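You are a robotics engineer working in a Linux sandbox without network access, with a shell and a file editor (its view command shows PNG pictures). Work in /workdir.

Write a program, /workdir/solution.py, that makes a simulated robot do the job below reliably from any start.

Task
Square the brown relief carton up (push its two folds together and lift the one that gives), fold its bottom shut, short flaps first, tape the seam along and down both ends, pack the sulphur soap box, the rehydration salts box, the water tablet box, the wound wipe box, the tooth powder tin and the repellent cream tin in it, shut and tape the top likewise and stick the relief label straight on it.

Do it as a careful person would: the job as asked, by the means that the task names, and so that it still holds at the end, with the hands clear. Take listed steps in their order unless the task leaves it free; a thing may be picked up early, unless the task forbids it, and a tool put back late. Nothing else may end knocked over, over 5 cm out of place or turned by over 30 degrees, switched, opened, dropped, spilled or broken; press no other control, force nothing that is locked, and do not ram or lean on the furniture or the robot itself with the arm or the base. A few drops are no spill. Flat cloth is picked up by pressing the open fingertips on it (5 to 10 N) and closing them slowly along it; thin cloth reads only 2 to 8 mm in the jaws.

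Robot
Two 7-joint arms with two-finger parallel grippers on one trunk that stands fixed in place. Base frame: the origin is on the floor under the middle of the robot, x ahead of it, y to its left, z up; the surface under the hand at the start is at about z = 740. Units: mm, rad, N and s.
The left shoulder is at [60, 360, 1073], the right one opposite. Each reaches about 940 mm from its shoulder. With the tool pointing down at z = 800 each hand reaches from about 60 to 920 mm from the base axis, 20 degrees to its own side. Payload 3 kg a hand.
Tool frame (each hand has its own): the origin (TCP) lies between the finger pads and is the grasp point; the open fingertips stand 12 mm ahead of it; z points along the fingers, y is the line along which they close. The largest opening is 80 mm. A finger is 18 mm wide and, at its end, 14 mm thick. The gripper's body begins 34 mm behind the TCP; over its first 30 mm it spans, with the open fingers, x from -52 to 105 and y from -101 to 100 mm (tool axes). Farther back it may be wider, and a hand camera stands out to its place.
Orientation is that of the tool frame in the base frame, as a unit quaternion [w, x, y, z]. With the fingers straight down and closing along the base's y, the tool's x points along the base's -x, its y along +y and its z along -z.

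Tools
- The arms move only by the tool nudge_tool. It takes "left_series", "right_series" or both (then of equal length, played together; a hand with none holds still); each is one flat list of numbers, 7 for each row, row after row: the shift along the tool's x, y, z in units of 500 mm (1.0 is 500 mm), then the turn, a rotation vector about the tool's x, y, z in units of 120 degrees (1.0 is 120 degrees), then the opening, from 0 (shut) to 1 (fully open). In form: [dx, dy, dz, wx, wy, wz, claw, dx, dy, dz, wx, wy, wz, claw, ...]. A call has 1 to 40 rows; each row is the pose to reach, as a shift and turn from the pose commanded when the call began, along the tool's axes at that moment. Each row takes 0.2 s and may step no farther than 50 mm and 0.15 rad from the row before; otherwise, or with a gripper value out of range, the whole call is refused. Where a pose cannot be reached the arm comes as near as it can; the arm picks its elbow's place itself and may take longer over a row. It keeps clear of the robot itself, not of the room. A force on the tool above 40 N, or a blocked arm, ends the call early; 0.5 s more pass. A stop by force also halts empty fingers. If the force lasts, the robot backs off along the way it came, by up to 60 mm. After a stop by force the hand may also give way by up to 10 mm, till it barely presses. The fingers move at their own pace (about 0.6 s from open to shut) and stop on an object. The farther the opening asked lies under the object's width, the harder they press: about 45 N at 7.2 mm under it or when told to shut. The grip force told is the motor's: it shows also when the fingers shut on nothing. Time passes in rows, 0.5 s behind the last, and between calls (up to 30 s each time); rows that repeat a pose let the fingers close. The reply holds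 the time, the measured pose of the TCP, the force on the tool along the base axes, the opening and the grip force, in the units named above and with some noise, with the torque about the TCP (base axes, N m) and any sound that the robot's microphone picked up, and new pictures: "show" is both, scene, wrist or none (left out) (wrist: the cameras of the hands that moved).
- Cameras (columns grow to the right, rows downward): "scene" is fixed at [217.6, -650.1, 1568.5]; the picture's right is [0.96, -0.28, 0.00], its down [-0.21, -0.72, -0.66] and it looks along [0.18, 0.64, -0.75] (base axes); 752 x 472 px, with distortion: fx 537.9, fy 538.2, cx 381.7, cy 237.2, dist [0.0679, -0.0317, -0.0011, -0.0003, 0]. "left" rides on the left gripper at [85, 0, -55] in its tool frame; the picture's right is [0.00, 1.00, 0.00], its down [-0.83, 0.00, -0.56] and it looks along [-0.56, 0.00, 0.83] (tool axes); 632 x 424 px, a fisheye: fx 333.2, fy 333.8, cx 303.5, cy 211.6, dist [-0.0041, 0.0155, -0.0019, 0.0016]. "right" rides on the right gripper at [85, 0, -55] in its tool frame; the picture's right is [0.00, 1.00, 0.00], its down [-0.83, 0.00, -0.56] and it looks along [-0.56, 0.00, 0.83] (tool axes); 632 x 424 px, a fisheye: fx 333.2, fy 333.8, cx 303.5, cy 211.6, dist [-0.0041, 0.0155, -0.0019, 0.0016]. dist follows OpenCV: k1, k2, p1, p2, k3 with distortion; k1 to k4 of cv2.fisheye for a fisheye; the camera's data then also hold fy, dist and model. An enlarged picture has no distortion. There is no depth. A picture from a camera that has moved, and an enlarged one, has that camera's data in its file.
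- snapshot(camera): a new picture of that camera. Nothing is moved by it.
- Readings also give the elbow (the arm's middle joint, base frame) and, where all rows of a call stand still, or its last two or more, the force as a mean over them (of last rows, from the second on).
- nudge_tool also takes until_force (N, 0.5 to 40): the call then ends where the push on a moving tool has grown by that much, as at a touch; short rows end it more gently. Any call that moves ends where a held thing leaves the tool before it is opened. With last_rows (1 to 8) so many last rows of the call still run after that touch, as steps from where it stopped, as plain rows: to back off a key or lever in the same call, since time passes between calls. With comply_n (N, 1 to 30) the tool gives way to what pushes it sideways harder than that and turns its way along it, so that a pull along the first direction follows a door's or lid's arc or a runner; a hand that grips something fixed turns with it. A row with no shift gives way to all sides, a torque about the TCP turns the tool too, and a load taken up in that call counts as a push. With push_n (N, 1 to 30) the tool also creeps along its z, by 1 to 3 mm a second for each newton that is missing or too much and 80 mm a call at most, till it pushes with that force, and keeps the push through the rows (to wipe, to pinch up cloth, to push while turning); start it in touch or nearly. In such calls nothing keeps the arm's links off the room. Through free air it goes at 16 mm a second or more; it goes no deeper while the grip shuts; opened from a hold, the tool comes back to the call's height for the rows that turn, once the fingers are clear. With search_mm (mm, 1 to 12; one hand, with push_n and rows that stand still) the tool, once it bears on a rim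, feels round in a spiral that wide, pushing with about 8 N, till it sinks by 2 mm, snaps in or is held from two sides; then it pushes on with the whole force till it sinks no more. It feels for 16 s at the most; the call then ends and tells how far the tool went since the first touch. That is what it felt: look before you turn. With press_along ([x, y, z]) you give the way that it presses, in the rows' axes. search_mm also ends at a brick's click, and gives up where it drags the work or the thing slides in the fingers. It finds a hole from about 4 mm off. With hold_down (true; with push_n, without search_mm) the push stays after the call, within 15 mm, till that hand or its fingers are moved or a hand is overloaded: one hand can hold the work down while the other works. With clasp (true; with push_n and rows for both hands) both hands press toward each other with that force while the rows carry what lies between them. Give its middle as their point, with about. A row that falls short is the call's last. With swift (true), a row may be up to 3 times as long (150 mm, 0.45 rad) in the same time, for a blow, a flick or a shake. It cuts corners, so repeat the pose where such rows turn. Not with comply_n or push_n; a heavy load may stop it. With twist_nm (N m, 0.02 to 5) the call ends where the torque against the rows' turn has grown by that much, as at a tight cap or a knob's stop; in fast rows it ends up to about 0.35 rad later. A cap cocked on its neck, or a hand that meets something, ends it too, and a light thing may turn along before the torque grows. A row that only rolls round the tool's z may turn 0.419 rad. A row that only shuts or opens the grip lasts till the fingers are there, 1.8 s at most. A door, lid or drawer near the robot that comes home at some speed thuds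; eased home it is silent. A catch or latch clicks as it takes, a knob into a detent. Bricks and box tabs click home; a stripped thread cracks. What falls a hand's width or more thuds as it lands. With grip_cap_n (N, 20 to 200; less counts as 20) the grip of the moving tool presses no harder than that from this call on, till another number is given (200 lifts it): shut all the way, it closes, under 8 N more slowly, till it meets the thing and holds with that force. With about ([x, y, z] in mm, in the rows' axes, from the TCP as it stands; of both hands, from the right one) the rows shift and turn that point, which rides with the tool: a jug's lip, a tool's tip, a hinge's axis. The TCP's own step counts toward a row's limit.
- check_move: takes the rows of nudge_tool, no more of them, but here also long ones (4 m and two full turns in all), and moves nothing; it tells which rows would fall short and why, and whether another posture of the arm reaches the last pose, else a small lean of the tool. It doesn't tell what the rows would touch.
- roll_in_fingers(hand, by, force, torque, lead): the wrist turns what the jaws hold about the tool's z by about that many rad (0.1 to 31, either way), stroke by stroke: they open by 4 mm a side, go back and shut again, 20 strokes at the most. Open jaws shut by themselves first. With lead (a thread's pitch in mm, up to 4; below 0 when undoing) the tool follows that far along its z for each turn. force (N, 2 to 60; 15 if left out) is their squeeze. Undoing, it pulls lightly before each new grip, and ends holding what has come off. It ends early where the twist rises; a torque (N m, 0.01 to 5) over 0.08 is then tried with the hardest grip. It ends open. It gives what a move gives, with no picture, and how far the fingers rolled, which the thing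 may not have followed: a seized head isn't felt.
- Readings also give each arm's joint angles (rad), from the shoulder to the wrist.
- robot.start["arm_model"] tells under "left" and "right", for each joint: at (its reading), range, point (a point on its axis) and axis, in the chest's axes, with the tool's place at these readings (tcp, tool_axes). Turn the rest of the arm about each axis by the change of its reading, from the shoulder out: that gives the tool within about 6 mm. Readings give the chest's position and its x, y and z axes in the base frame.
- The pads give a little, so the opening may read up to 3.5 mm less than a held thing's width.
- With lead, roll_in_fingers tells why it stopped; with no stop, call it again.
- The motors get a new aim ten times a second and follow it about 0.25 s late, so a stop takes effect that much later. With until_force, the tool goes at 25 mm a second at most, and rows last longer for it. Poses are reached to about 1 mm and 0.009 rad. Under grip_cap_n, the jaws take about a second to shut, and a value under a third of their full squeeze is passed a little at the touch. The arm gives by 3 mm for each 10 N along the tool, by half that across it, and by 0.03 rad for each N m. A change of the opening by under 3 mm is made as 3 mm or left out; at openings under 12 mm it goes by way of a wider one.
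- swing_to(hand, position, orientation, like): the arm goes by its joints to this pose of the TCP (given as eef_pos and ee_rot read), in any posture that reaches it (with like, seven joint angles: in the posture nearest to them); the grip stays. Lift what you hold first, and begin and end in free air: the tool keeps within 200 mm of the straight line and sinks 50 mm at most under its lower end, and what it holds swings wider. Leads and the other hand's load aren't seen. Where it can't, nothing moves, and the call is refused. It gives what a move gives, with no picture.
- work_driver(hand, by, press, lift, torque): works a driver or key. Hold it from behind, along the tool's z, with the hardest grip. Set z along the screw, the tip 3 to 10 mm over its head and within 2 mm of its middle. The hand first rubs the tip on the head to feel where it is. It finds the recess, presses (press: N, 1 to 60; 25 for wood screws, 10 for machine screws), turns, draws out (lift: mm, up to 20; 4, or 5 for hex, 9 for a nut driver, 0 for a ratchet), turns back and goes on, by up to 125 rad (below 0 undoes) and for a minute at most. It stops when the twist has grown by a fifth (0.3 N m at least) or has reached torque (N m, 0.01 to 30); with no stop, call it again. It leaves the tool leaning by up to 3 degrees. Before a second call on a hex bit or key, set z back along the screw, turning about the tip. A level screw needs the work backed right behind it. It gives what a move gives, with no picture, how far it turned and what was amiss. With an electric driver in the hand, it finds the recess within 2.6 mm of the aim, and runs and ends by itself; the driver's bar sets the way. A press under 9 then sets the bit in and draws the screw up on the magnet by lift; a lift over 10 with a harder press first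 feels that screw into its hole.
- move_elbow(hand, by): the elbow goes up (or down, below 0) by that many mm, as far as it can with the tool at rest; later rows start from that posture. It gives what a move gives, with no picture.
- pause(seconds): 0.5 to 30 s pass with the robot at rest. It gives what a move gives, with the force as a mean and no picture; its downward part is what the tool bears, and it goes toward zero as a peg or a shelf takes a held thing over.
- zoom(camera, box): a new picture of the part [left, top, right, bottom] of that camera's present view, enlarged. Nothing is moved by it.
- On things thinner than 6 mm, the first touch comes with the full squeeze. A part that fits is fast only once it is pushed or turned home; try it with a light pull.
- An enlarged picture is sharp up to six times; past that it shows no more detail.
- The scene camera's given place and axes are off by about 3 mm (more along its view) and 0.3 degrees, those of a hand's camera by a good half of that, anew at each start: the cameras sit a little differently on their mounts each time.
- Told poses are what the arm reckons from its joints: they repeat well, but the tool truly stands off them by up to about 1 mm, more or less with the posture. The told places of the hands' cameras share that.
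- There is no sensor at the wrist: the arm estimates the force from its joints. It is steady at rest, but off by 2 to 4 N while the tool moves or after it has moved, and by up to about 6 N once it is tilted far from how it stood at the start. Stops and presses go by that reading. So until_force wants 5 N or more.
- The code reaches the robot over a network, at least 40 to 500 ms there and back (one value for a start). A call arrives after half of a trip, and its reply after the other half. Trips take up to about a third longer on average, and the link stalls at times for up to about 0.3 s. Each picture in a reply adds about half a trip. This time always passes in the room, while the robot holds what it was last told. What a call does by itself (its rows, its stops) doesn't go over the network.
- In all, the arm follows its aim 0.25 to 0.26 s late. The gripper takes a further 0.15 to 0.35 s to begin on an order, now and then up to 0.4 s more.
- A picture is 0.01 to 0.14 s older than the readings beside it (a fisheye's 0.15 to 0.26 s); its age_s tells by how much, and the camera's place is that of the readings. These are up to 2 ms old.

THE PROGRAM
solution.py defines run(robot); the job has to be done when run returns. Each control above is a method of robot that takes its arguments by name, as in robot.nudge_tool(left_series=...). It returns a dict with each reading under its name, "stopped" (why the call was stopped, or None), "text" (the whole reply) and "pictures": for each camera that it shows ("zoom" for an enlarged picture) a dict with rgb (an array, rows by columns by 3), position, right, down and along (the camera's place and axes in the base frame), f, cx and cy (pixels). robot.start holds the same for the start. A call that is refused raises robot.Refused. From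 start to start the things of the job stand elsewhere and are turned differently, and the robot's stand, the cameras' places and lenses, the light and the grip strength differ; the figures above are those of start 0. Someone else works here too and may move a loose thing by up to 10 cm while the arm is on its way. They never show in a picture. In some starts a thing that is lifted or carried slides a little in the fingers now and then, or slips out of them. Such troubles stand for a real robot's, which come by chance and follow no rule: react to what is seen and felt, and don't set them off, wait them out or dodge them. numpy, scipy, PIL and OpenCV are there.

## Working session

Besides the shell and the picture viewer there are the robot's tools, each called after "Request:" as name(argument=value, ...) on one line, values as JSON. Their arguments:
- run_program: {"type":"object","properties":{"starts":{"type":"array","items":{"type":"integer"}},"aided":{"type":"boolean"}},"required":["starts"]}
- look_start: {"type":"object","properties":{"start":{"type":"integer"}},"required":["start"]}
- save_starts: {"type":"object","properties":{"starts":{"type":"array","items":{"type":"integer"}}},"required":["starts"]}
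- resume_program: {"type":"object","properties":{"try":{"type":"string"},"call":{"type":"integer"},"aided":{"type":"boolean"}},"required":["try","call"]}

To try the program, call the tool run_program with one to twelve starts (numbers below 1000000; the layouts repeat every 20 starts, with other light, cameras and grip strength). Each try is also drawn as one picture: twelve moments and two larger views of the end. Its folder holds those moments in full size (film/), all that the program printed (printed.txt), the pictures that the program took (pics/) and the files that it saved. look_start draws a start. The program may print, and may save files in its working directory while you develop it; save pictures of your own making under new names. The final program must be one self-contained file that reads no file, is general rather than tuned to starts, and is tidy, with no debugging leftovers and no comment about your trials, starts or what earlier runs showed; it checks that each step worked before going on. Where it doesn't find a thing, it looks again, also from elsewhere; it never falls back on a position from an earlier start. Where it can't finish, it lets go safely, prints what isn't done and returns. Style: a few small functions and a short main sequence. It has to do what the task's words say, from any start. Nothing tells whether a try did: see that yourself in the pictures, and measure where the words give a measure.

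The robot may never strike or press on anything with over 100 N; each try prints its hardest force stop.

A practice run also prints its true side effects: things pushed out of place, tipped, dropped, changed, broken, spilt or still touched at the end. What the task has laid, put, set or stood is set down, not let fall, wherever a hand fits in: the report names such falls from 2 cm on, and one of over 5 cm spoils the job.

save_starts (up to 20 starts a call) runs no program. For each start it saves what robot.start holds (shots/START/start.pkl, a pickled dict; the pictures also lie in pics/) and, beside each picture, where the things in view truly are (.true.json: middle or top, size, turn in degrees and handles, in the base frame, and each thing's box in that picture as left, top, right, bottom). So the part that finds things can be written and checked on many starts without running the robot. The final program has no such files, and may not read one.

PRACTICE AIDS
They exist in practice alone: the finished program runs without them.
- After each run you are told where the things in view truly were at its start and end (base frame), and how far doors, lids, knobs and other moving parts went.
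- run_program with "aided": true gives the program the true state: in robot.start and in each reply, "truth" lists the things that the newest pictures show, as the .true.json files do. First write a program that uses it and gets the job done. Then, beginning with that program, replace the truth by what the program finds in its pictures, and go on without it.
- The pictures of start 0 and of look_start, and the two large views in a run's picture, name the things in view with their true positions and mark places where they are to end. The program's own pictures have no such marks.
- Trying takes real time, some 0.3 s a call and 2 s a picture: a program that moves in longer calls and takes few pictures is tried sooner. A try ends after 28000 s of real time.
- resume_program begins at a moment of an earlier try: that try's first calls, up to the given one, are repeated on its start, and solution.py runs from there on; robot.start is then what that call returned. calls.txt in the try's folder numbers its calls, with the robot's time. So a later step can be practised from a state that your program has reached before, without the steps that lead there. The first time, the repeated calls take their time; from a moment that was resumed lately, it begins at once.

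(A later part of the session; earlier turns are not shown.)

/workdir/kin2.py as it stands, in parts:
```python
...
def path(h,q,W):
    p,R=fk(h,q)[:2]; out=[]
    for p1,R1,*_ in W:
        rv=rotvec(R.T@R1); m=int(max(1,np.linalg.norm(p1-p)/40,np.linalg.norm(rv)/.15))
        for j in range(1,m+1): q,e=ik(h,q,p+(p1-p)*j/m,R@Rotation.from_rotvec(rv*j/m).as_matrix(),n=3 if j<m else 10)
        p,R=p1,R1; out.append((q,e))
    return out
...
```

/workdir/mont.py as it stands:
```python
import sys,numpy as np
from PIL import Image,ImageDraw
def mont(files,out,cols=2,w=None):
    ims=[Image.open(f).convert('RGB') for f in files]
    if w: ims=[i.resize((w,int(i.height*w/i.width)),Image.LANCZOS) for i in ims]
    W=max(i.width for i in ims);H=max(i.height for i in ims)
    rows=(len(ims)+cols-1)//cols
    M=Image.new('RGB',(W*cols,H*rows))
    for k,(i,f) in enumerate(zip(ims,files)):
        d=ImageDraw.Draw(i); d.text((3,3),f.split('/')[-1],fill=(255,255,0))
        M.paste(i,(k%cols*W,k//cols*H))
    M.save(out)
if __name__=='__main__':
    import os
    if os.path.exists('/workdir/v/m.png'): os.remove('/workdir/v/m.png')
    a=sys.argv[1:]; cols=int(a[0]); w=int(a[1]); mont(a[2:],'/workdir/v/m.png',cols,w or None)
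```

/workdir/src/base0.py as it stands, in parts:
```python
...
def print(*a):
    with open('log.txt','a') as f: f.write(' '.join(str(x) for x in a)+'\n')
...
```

View /workdir/v/m4.png

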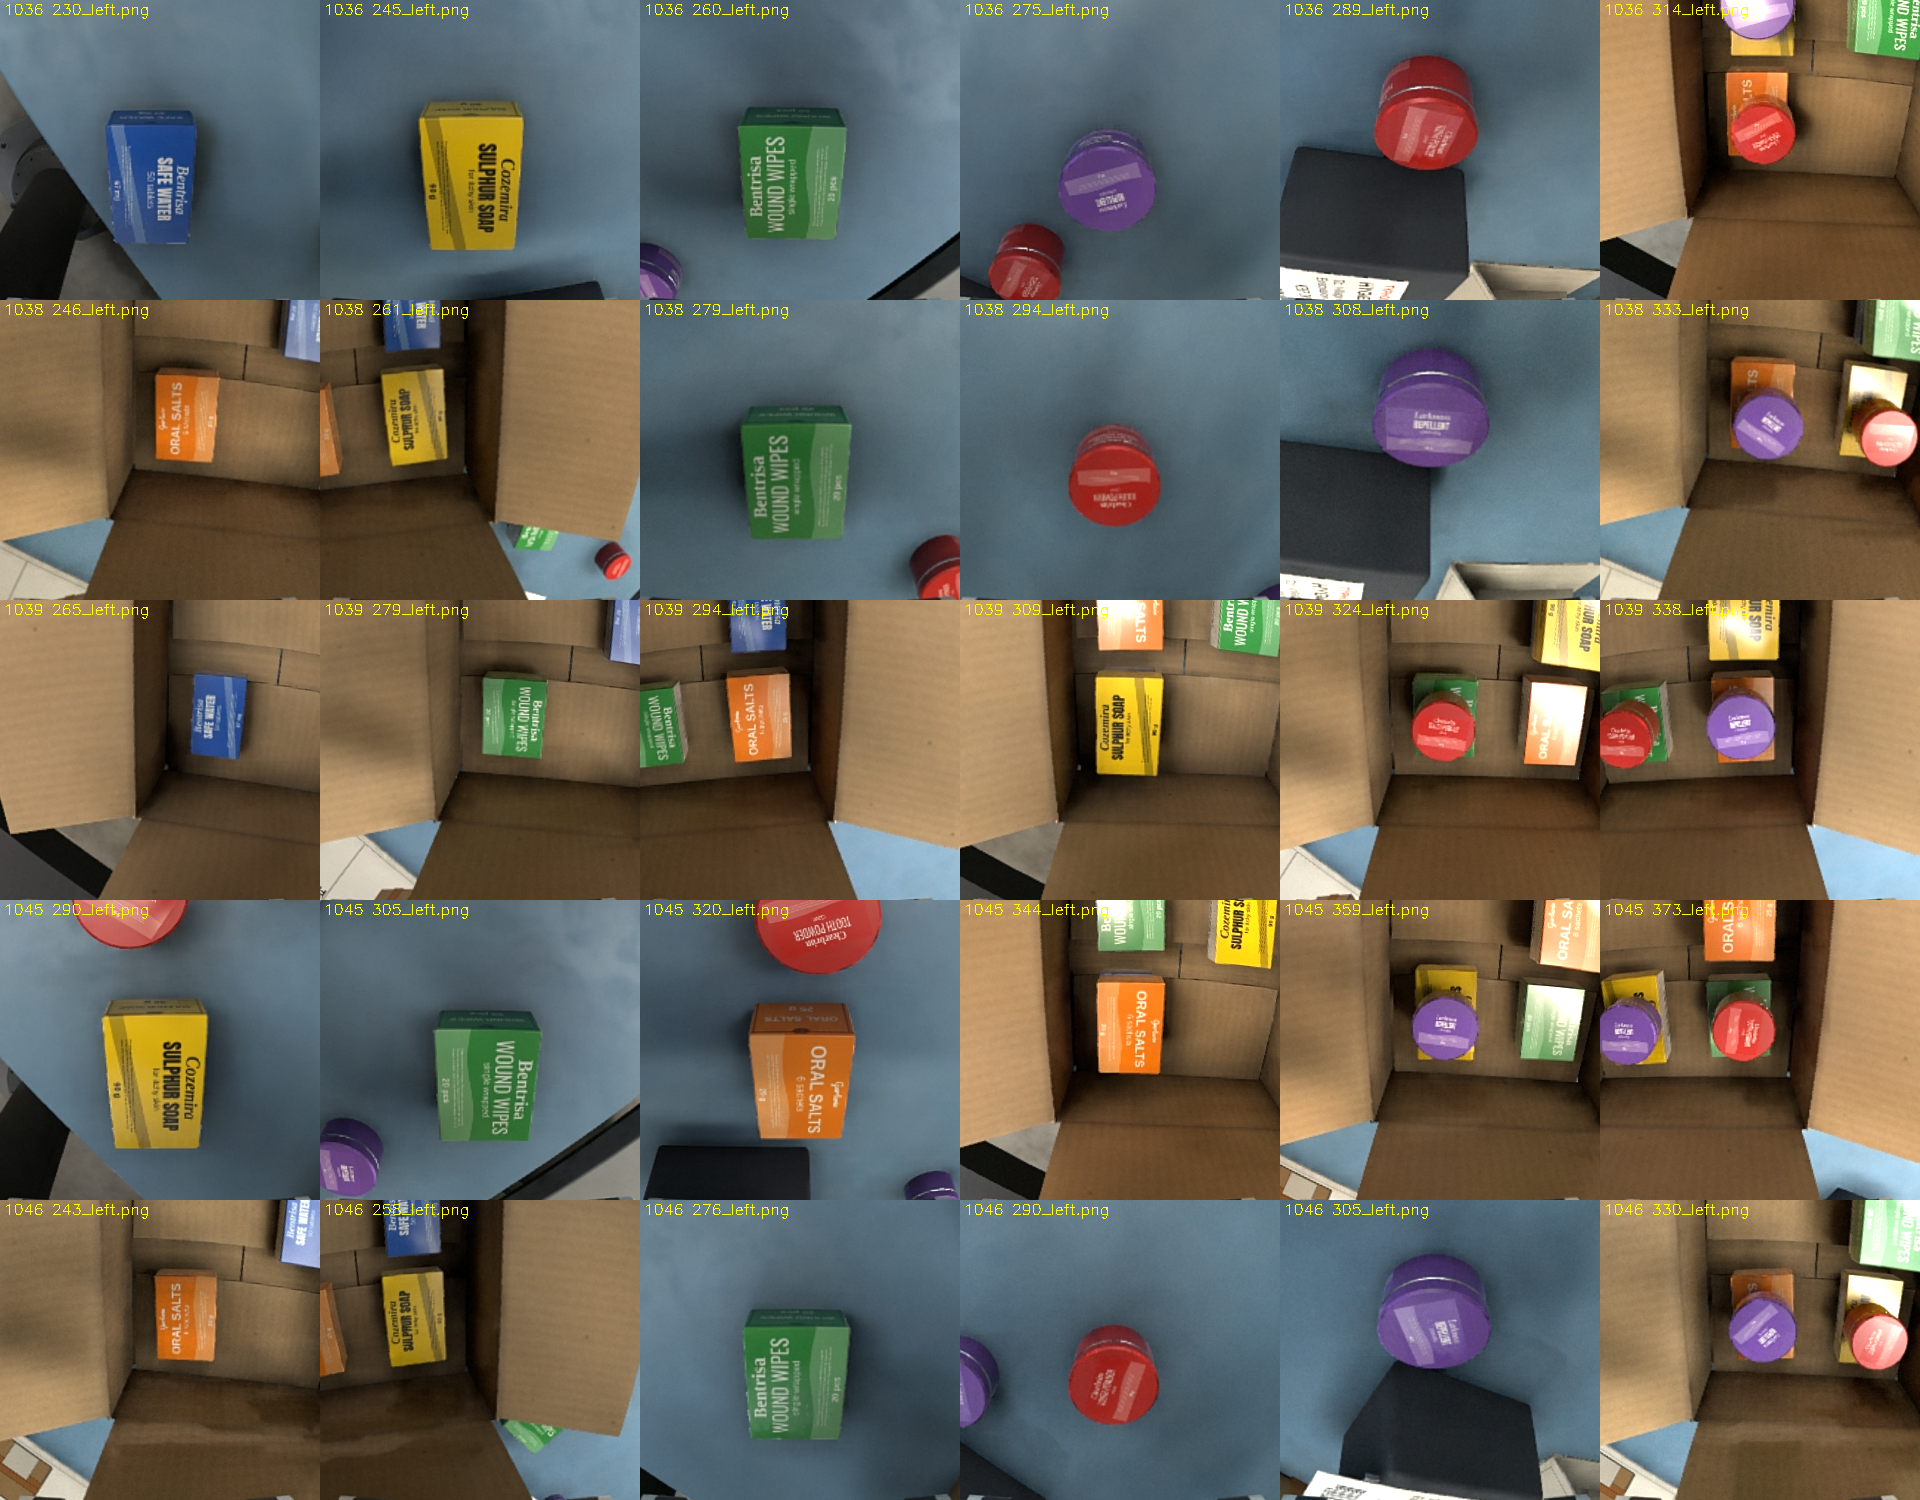

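```bash
cd /workdir && python3 - <<'EOF'
import glob,os
for d in sorted(glob.glob('runs/187_start*')):
    seq={}
    for f in sorted(glob.glob(d+'/pics/*.png')):
        n,c=os.path.basename(f)[:-4].split('_'); seq.setdefault(int(n),[]).append(c[0])
    print(d[-4:],' '.join(f"{n}{'B' if len(c)>1 else c[0]}" for n,c in seq.items()))
    print()
EOF
sed -n 56,140p p/f_pack.py
A=runs/187_start1036/pics; B=runs/187_start1045/pics; python3 mont.py 4 480 $A/241_left.png $A/255_left.png $A/289_left.png $A/303_left.png $B/236_left.png $B/245_left.png $B/249_left.png $B/253_left.png $B/257_left.png $B/261_left.png $B/275_left.png $B/286_left.png; cp v/m.png v/m5.png
```

```text
1036 0B 4B 8B 11B 16r 20r 25r 41r 46r 55r 69B 71B 86B 93B 102B 110B 121r 124r 128r 132r 137r 140r 143r 174B 178r 192B 201B 208B 215l 226l 230l 241l 245l 255l 260l 270l 275l 285l 289l 303l 314l 316B 334B 344r 346r 350r 355r 359r 362r 365r 393B 397r 407B 411l 420l 440B

1037 0B 4B 8B 11B 16r 20r 25r 41r 46r 55r 72B 74B 89B 100B 109B 116B 127r 130r 134r 138r 143r 146r 149r 180B 184r 198B 207B 214B 221l 230l 234l 238l 242l 247l 257l 261l 272l 276l 287l 294r 308r 319r 323r 333r 341l 351l 353B 375B 385r 387r 391r 396r 400r 403r 406r 434B 438r 448B 452l 461l 481B

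1038 0B 4B 8B 11B 16r 21r 26r 41r 46r 55r 70B 72B 87B 94B 104B 111B 122r 125r 129r 133r 138r 141r 144r 178B 182r 197B 205B 213B 220l 231l 235l 246l 250l 261l 265l 279l 289l 294l 304l 308l 322l 333l 341B 359B 369r 371r 375r 379r 384r 387r 390r 421B 425r 432B 436l 445l 465B

1039 0B 4B 8B 11B 19l 37l 53r 58r 63r 79r 84r 92r 106B 108B 123B 129B 138B 146B 157r 159r 163r 168r 172r 175r 179r 212B 216r 231B 239B 247B 254l 265l 269l 279l 284l 294l 298l 309l 313l 324l 328l 338l 341B 359B 369r 371r 375r 380r 384r 387r 390r 424B 429r 435B 439l 448l 468B

1040 0B 4B 8B 11B 16r 21r 26r 41r 46r 55r 70B 73B 88B 95B 105B 112B 123r 125r 130r 134r 139r 142r 145r 176B 180r 194B 203B 210B 217r 228r 232r 243r 250l 257l 262l 266l 270l 274l 288l 298l 303l 316l 327l 331l 342l 346l 356l 359B 377B 387r 389r 393r 397r 402r 405r 408r 436B 440r 450B 454l 463l 483B

1041 0B 4B 8B 11B 16r 20r 25r 41r 46r 55r 73B 75B 90B 97B 106B 114B 125r 128r 132r 136r 141r 144r 154r 158r 162r 166B 180B 191r 193r 197r 201r 206r 209r 212r 242B 246r 260B 269B 276B 283l 294l 301r 312r 319l 329l 334l 344l 351r 362r 369l 380l 382B 403B 413r 415r 419r 424r 428r 431r 441B 455B 465r 467r 471r 475r 479r 482r 486r 514B 518r 527B 531l 540l 560B

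1042 0B 4B 8B 11B 19l 30l 35l 40l 45l 50l 68l 84r 89r 93r 108r 112r 121r 133B 135B 149B 156B 165B 172B 183r 185r 189r 194r 198r 201r 204r 234B 238r 253B 261B 268B 276l 286l 291l 301l 305l 316l 320l 334l 344l 349l 359l 363l 377l 388l 390B 408B 418r 420r 424r 428r 433r 436r 439r 470B 474r 484B 488l 497l 517B

1043 0B 4B 8B 11B 16r 21r 26r 41r 46r 55r 71B 73B 88B 95B 105B 112B 123r 125r 130r 134r 139r 142r 145r 176B 180r 195B 203B 211B 218l 229l 236r 247r 251r 262r 269l 283l 292l 296l 300l 304l 308l 322l 333l 337l 347l 352l 362l 364B 382B 392r 394r 398r 403r 407r 410r 413r 441B 445r 455B 459l 468l 488B

1044 0B 4B 8B 11B 16r 20r 25r 41r 45r 55r 69B 71B 86B 93B 103B 110B 121r 123r 128r 132r 137r 140r 143r 174B 178r 193B 201B 209B 216l 227l 231l 242l 246l 257l 261l 271l 276l 286l 291l 301l 303B 322B 332r 334r 338r 343r 347r 350r 353r 388B 392r 398B 402l 412l 431B

1045 0B 4B 8B 11B 20l 36r 41r 46r 62r 67r 76r 90B 93B 107B 114B 123B 131B 142r 144r 149r 153r 157r 161r 164r 194B 198r 213B 222B 229B 236l 245l 249l 253l 257l 261l 275l 286l 290l 301l 305l 316l 320l 333l 344l 348l 359l 363l 373l 375B 393B 404r 406r 410r 414r 418r 421r 425r 456B 460r 466B 470l 480l 500B

1046 0B 4B 8B 11B 16r 21r 26r 42r 47r 56r 71B 73B 88B 95B 105B 112B 123r 126r 130r 134r 139r 142r 145r 176B 180r 194B 203B 210B 217l 228l 232l 243l 247l 258l 262l 276l 286l 290l 301l 305l 319l 330l 338B 359B 369r 371r 375r 380r 384r 387r 390r 418B 423r 432B 436l 445l 465B

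1047 0B 4B 8B 11B 16r 20r 25r 41r 46r 55r 69B 72B 87B 94B 104B 111B 122r 124r 129r 133r 138r 141r 144r 175B 179r 194B 202B 210B 217l 228l 232l 243l 250r 261r 268l 282l 293l 300r 308r 313r 319r 323r 327r 338r 345l 356l 358B 376B 386r 388r 392r 397r 401r 404r 407r 435B 439r 449B 453l 462l 482B

            rest(arms, other)
    return hand


def relocate(arms, bench, name, *places):
    """Looks all round for one of the goods that is not where it was."""
    for place in (*places, bench.goods[name][0], bench.spot, bench.label.moved(-60, 200)):
        pics = list(survey(arms, take_over(arms, hand_for(place)), place))
        found = find_stray(pics, lambda p: bench.holds(p) & near(place, 330)(p) & (p[..., 1] > bench.spot.o[1] - 230),
                           *GOODS[name])
        if found:
            bench.goods[name] = found
            return
    raise Trouble(f"the {name} is nowhere to be seen")


def grab(arms, bench, name, obstacles):
    """Looks for one of the goods and grips it; gives the hand, the grasp and whether that is plain.

    Where the close look keeps failing, the look all round that has just been made has to do."""
    blocks, missed = bench.blocks(name) + obstacles, 0
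    for _ in range(6):
        was, size = bench.goods[name]
        hand = take_over(arms, hand_for(was))
        grasp, plain = choose_grasp(was, size, blocks, bench.failed)
        arms.travel(hand, lifted(was.tips(*grasp), 90))
        found = find_good(arms.look(hand), near(was, 60), GOODS[name][0], size, was.z) or missed > 1 and (was, size)
        if not found or not near(was, 20)(found[0].o):
            relocate(arms, bench, name)
            missed += near(was, 8)(bench.goods[name][0].o)
            continue
        turn = 0 if size[0] == size[1] else wrap(found[0].yaw - was.yaw, 180)
        place = Place(*found[0].o[:2], was.yaw + turn, was.z)
        bench.goods[name], pose = (place, size), place.tips(*grasp)
        if room(hand_points(pose), blocks) < min(3, room(hand_points(was.tips(*grasp)), blocks) - 1):
            continue
        bench.failed.append(pose)
        arms.go(**{hand: [lifted(pose, 90), lifted(pose, DEPTH + 12)]})
        if not arms.go(**{hand: pose}, step=5, until_force=10) and arms.grip(hand, 20) > size[1] - 6:
            bench.failed.clear()
            return hand, grasp, plain
        arms.open(hand, pose[2])
        missed = 0
    raise Trouble(f"the {name} could not be picked up")


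def put_down(arms, hand, pose, above):
    """Carries the held thing over a pose, lowers it till it touches and lets go."""
    arms.travel(hand, lifted((*pose[:2], 0), above))
    arms.go(**{hand: lifted((*pose[:2], 0), -4)}, step=3, until_force=6)
    arms.open(hand, pose[2])
    arms.go(**{hand: arms.raised(hand, 240)}, slack=80)


def free_place(bench, name, hand, grasp, blocks):
    """A place nearby where a thing can be set down as it is held and then gripped plainly."""
    def worth(to):
        free = min(ease(hand, to.tips(*grasp), blocks), room(good_shape(size)(to)[0], blocks + [COLUMN]),
                   best_grasp(to, size, blocks, True)[0])
        return min(free, 12) - np.linalg.norm(to.o - place.o) / 100

    place, size = bench.goods[name]
    spots = [Place(bench.front + dx, y, yaw) for dx in range(55, 380, 30)
             for y in np.arange(bench.left - 55, bench.label.o[1] - 60, -30) for yaw in range(0, 360, 45)]
    spots = [to for to in spots if 340 < reach(hand, to.o) < 740 and room(to.o[None], blocks) > 40]
    check(spots, f"there is no room for the {name}")
    return max(spots, key=worth)


def set_aside(arms, bench, name, hand, grasp, obstacles):
    """Puts the held thing down where the hand has room."""
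    to = free_place(bench, name, hand, grasp, bench.blocks(name) + obstacles)
    put_down(arms, hand, to.tips(*grasp), 25)
    bench.goods[name] = to, bench.goods[name][1]


def recover(arms, bench, name, hand):
    """After a slip, finds where the thing has come to rest."""
    below = Place(*arms.aim[hand][0][:2], 0)
    arms.open(hand, 80)
    relocate(arms, bench, name, below)


def in_the_way(bench, name):
    place, size = bench.goods[name]
```

View /workdir/v/m5.png

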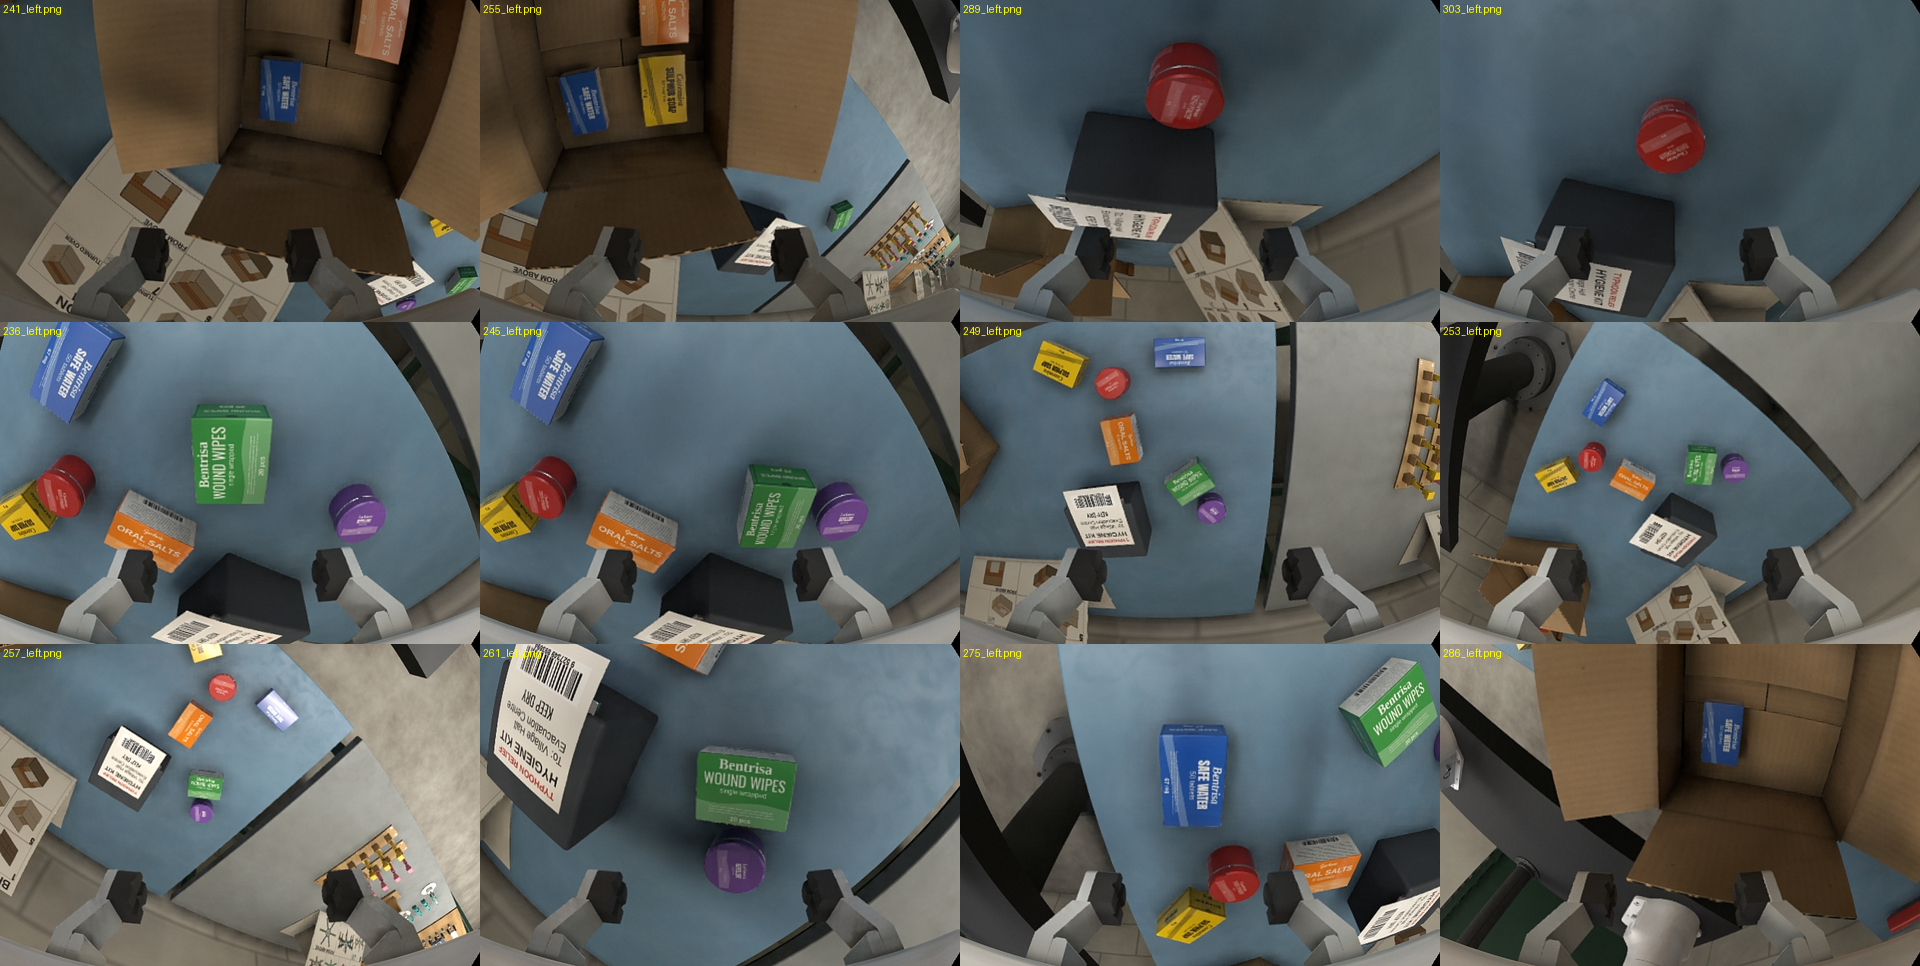

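```bash
cd /workdir && r=runs/187_start; python3 mont.py 4 440 ${r}1037/pics/{221,230,234,247}_left.png ${r}1040/pics/{250,257,262,274}_left.png ${r}1042/pics/{019,030,035,050}_left.png ${r}1043/pics/{283,292,296,308}_left.png ${r}1047/pics/{300,308,313,327}_right.png; cp v/m.png v/m6.png; cmp solution.py runs/187_start1047/solution.py && echo "solution.py is the one that was run"; grep -n -E "REP\(|RETRY|short\(|open\(.*['\"][rw]b?['\"]|truth|pickle" solution.py; grep -n "^import\|^from" solution.py
```

```text
solution.py is the one that was run
6:from collections import namedtuple
7:from contextlib import suppress
8:from functools import partial
9:from itertools import product
11:import cv2
12:import numpy as np
13:from scipy.optimize import minimize
14:from scipy.spatial.transform import Rotation
```

View /workdir/v/m6.png

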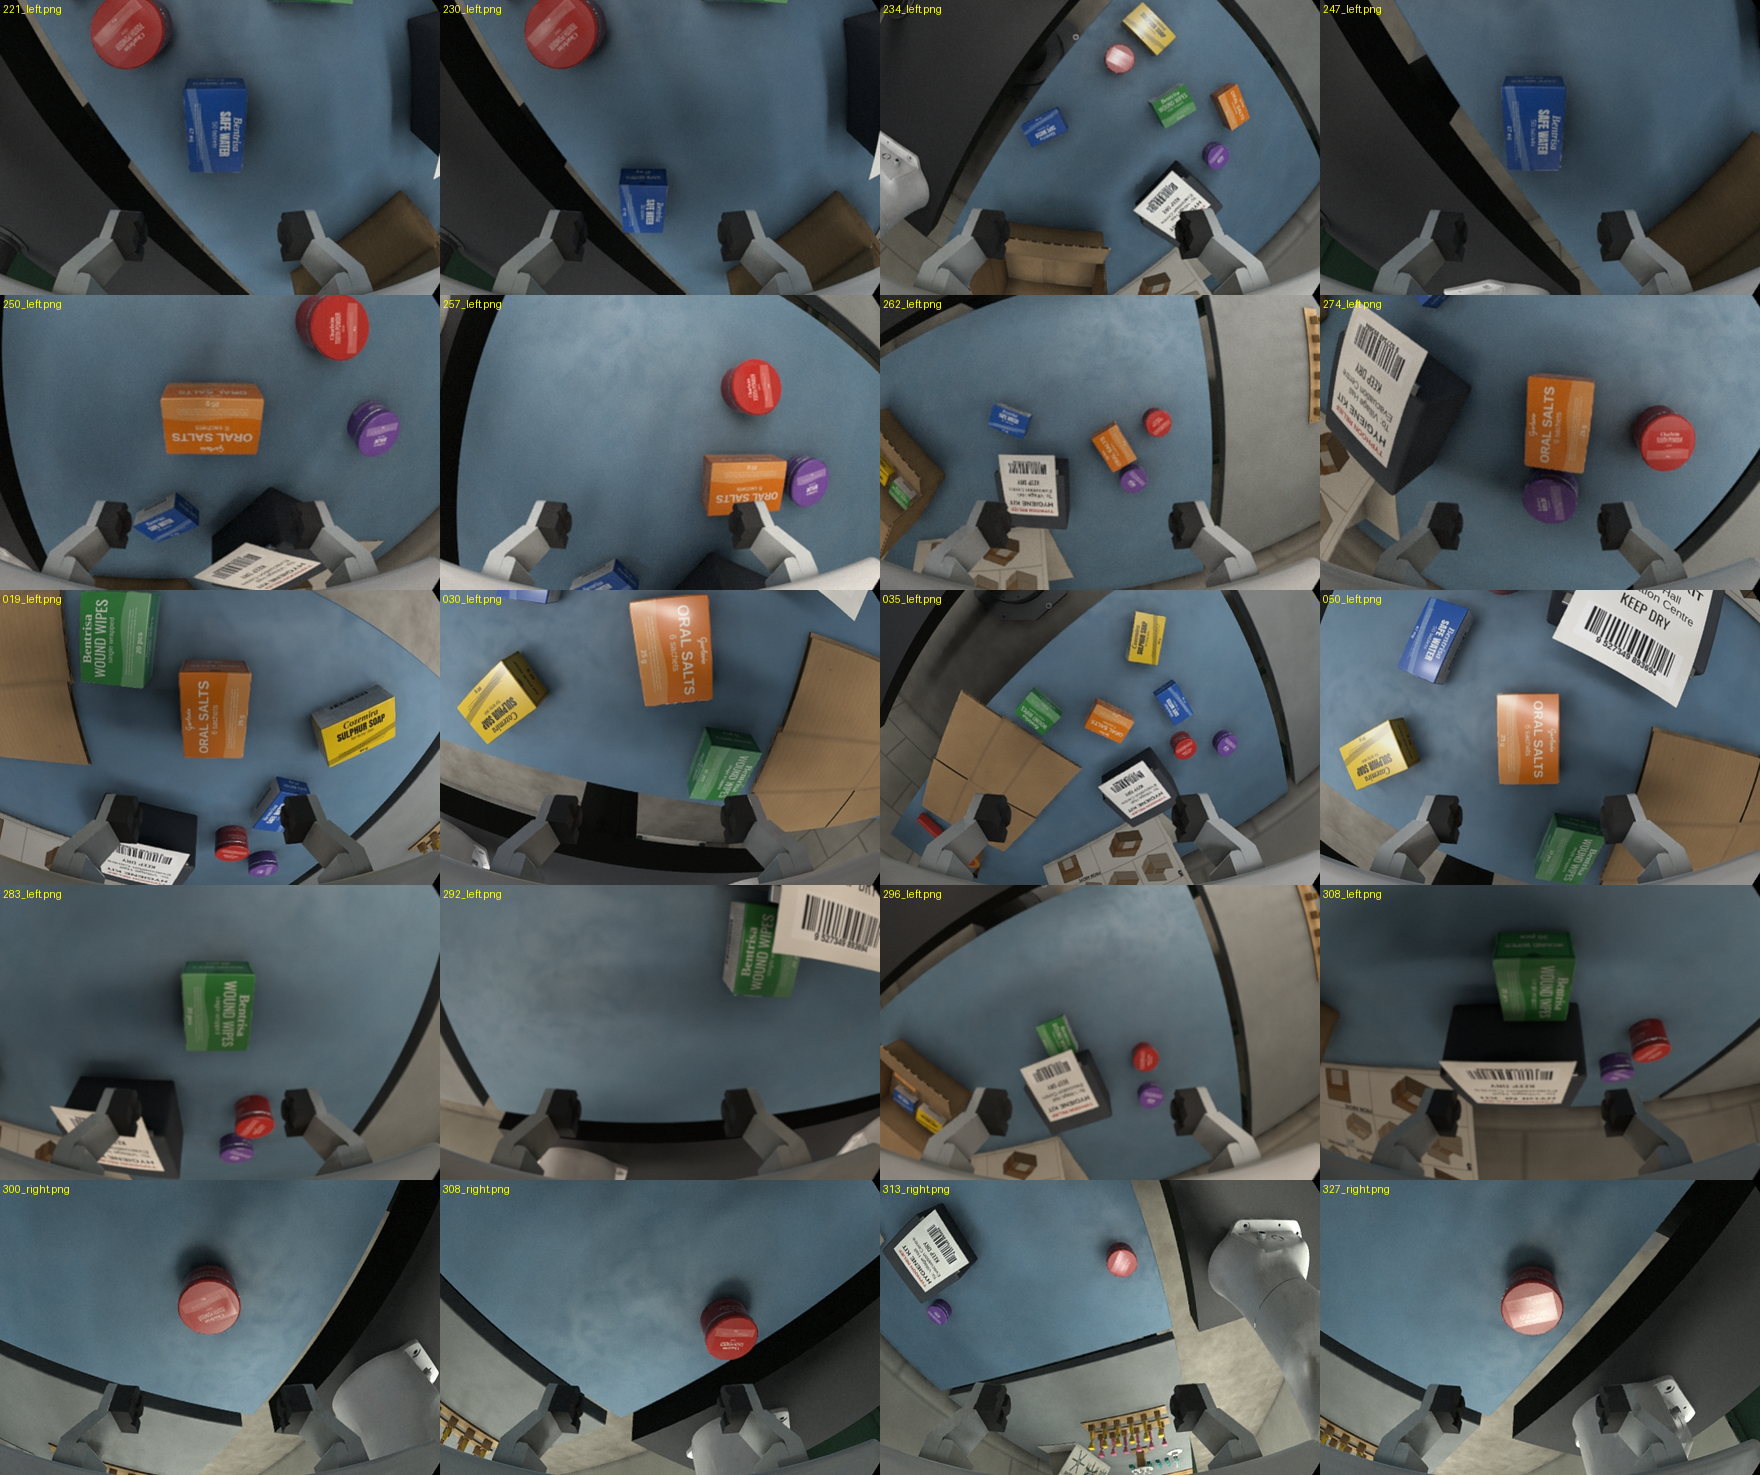

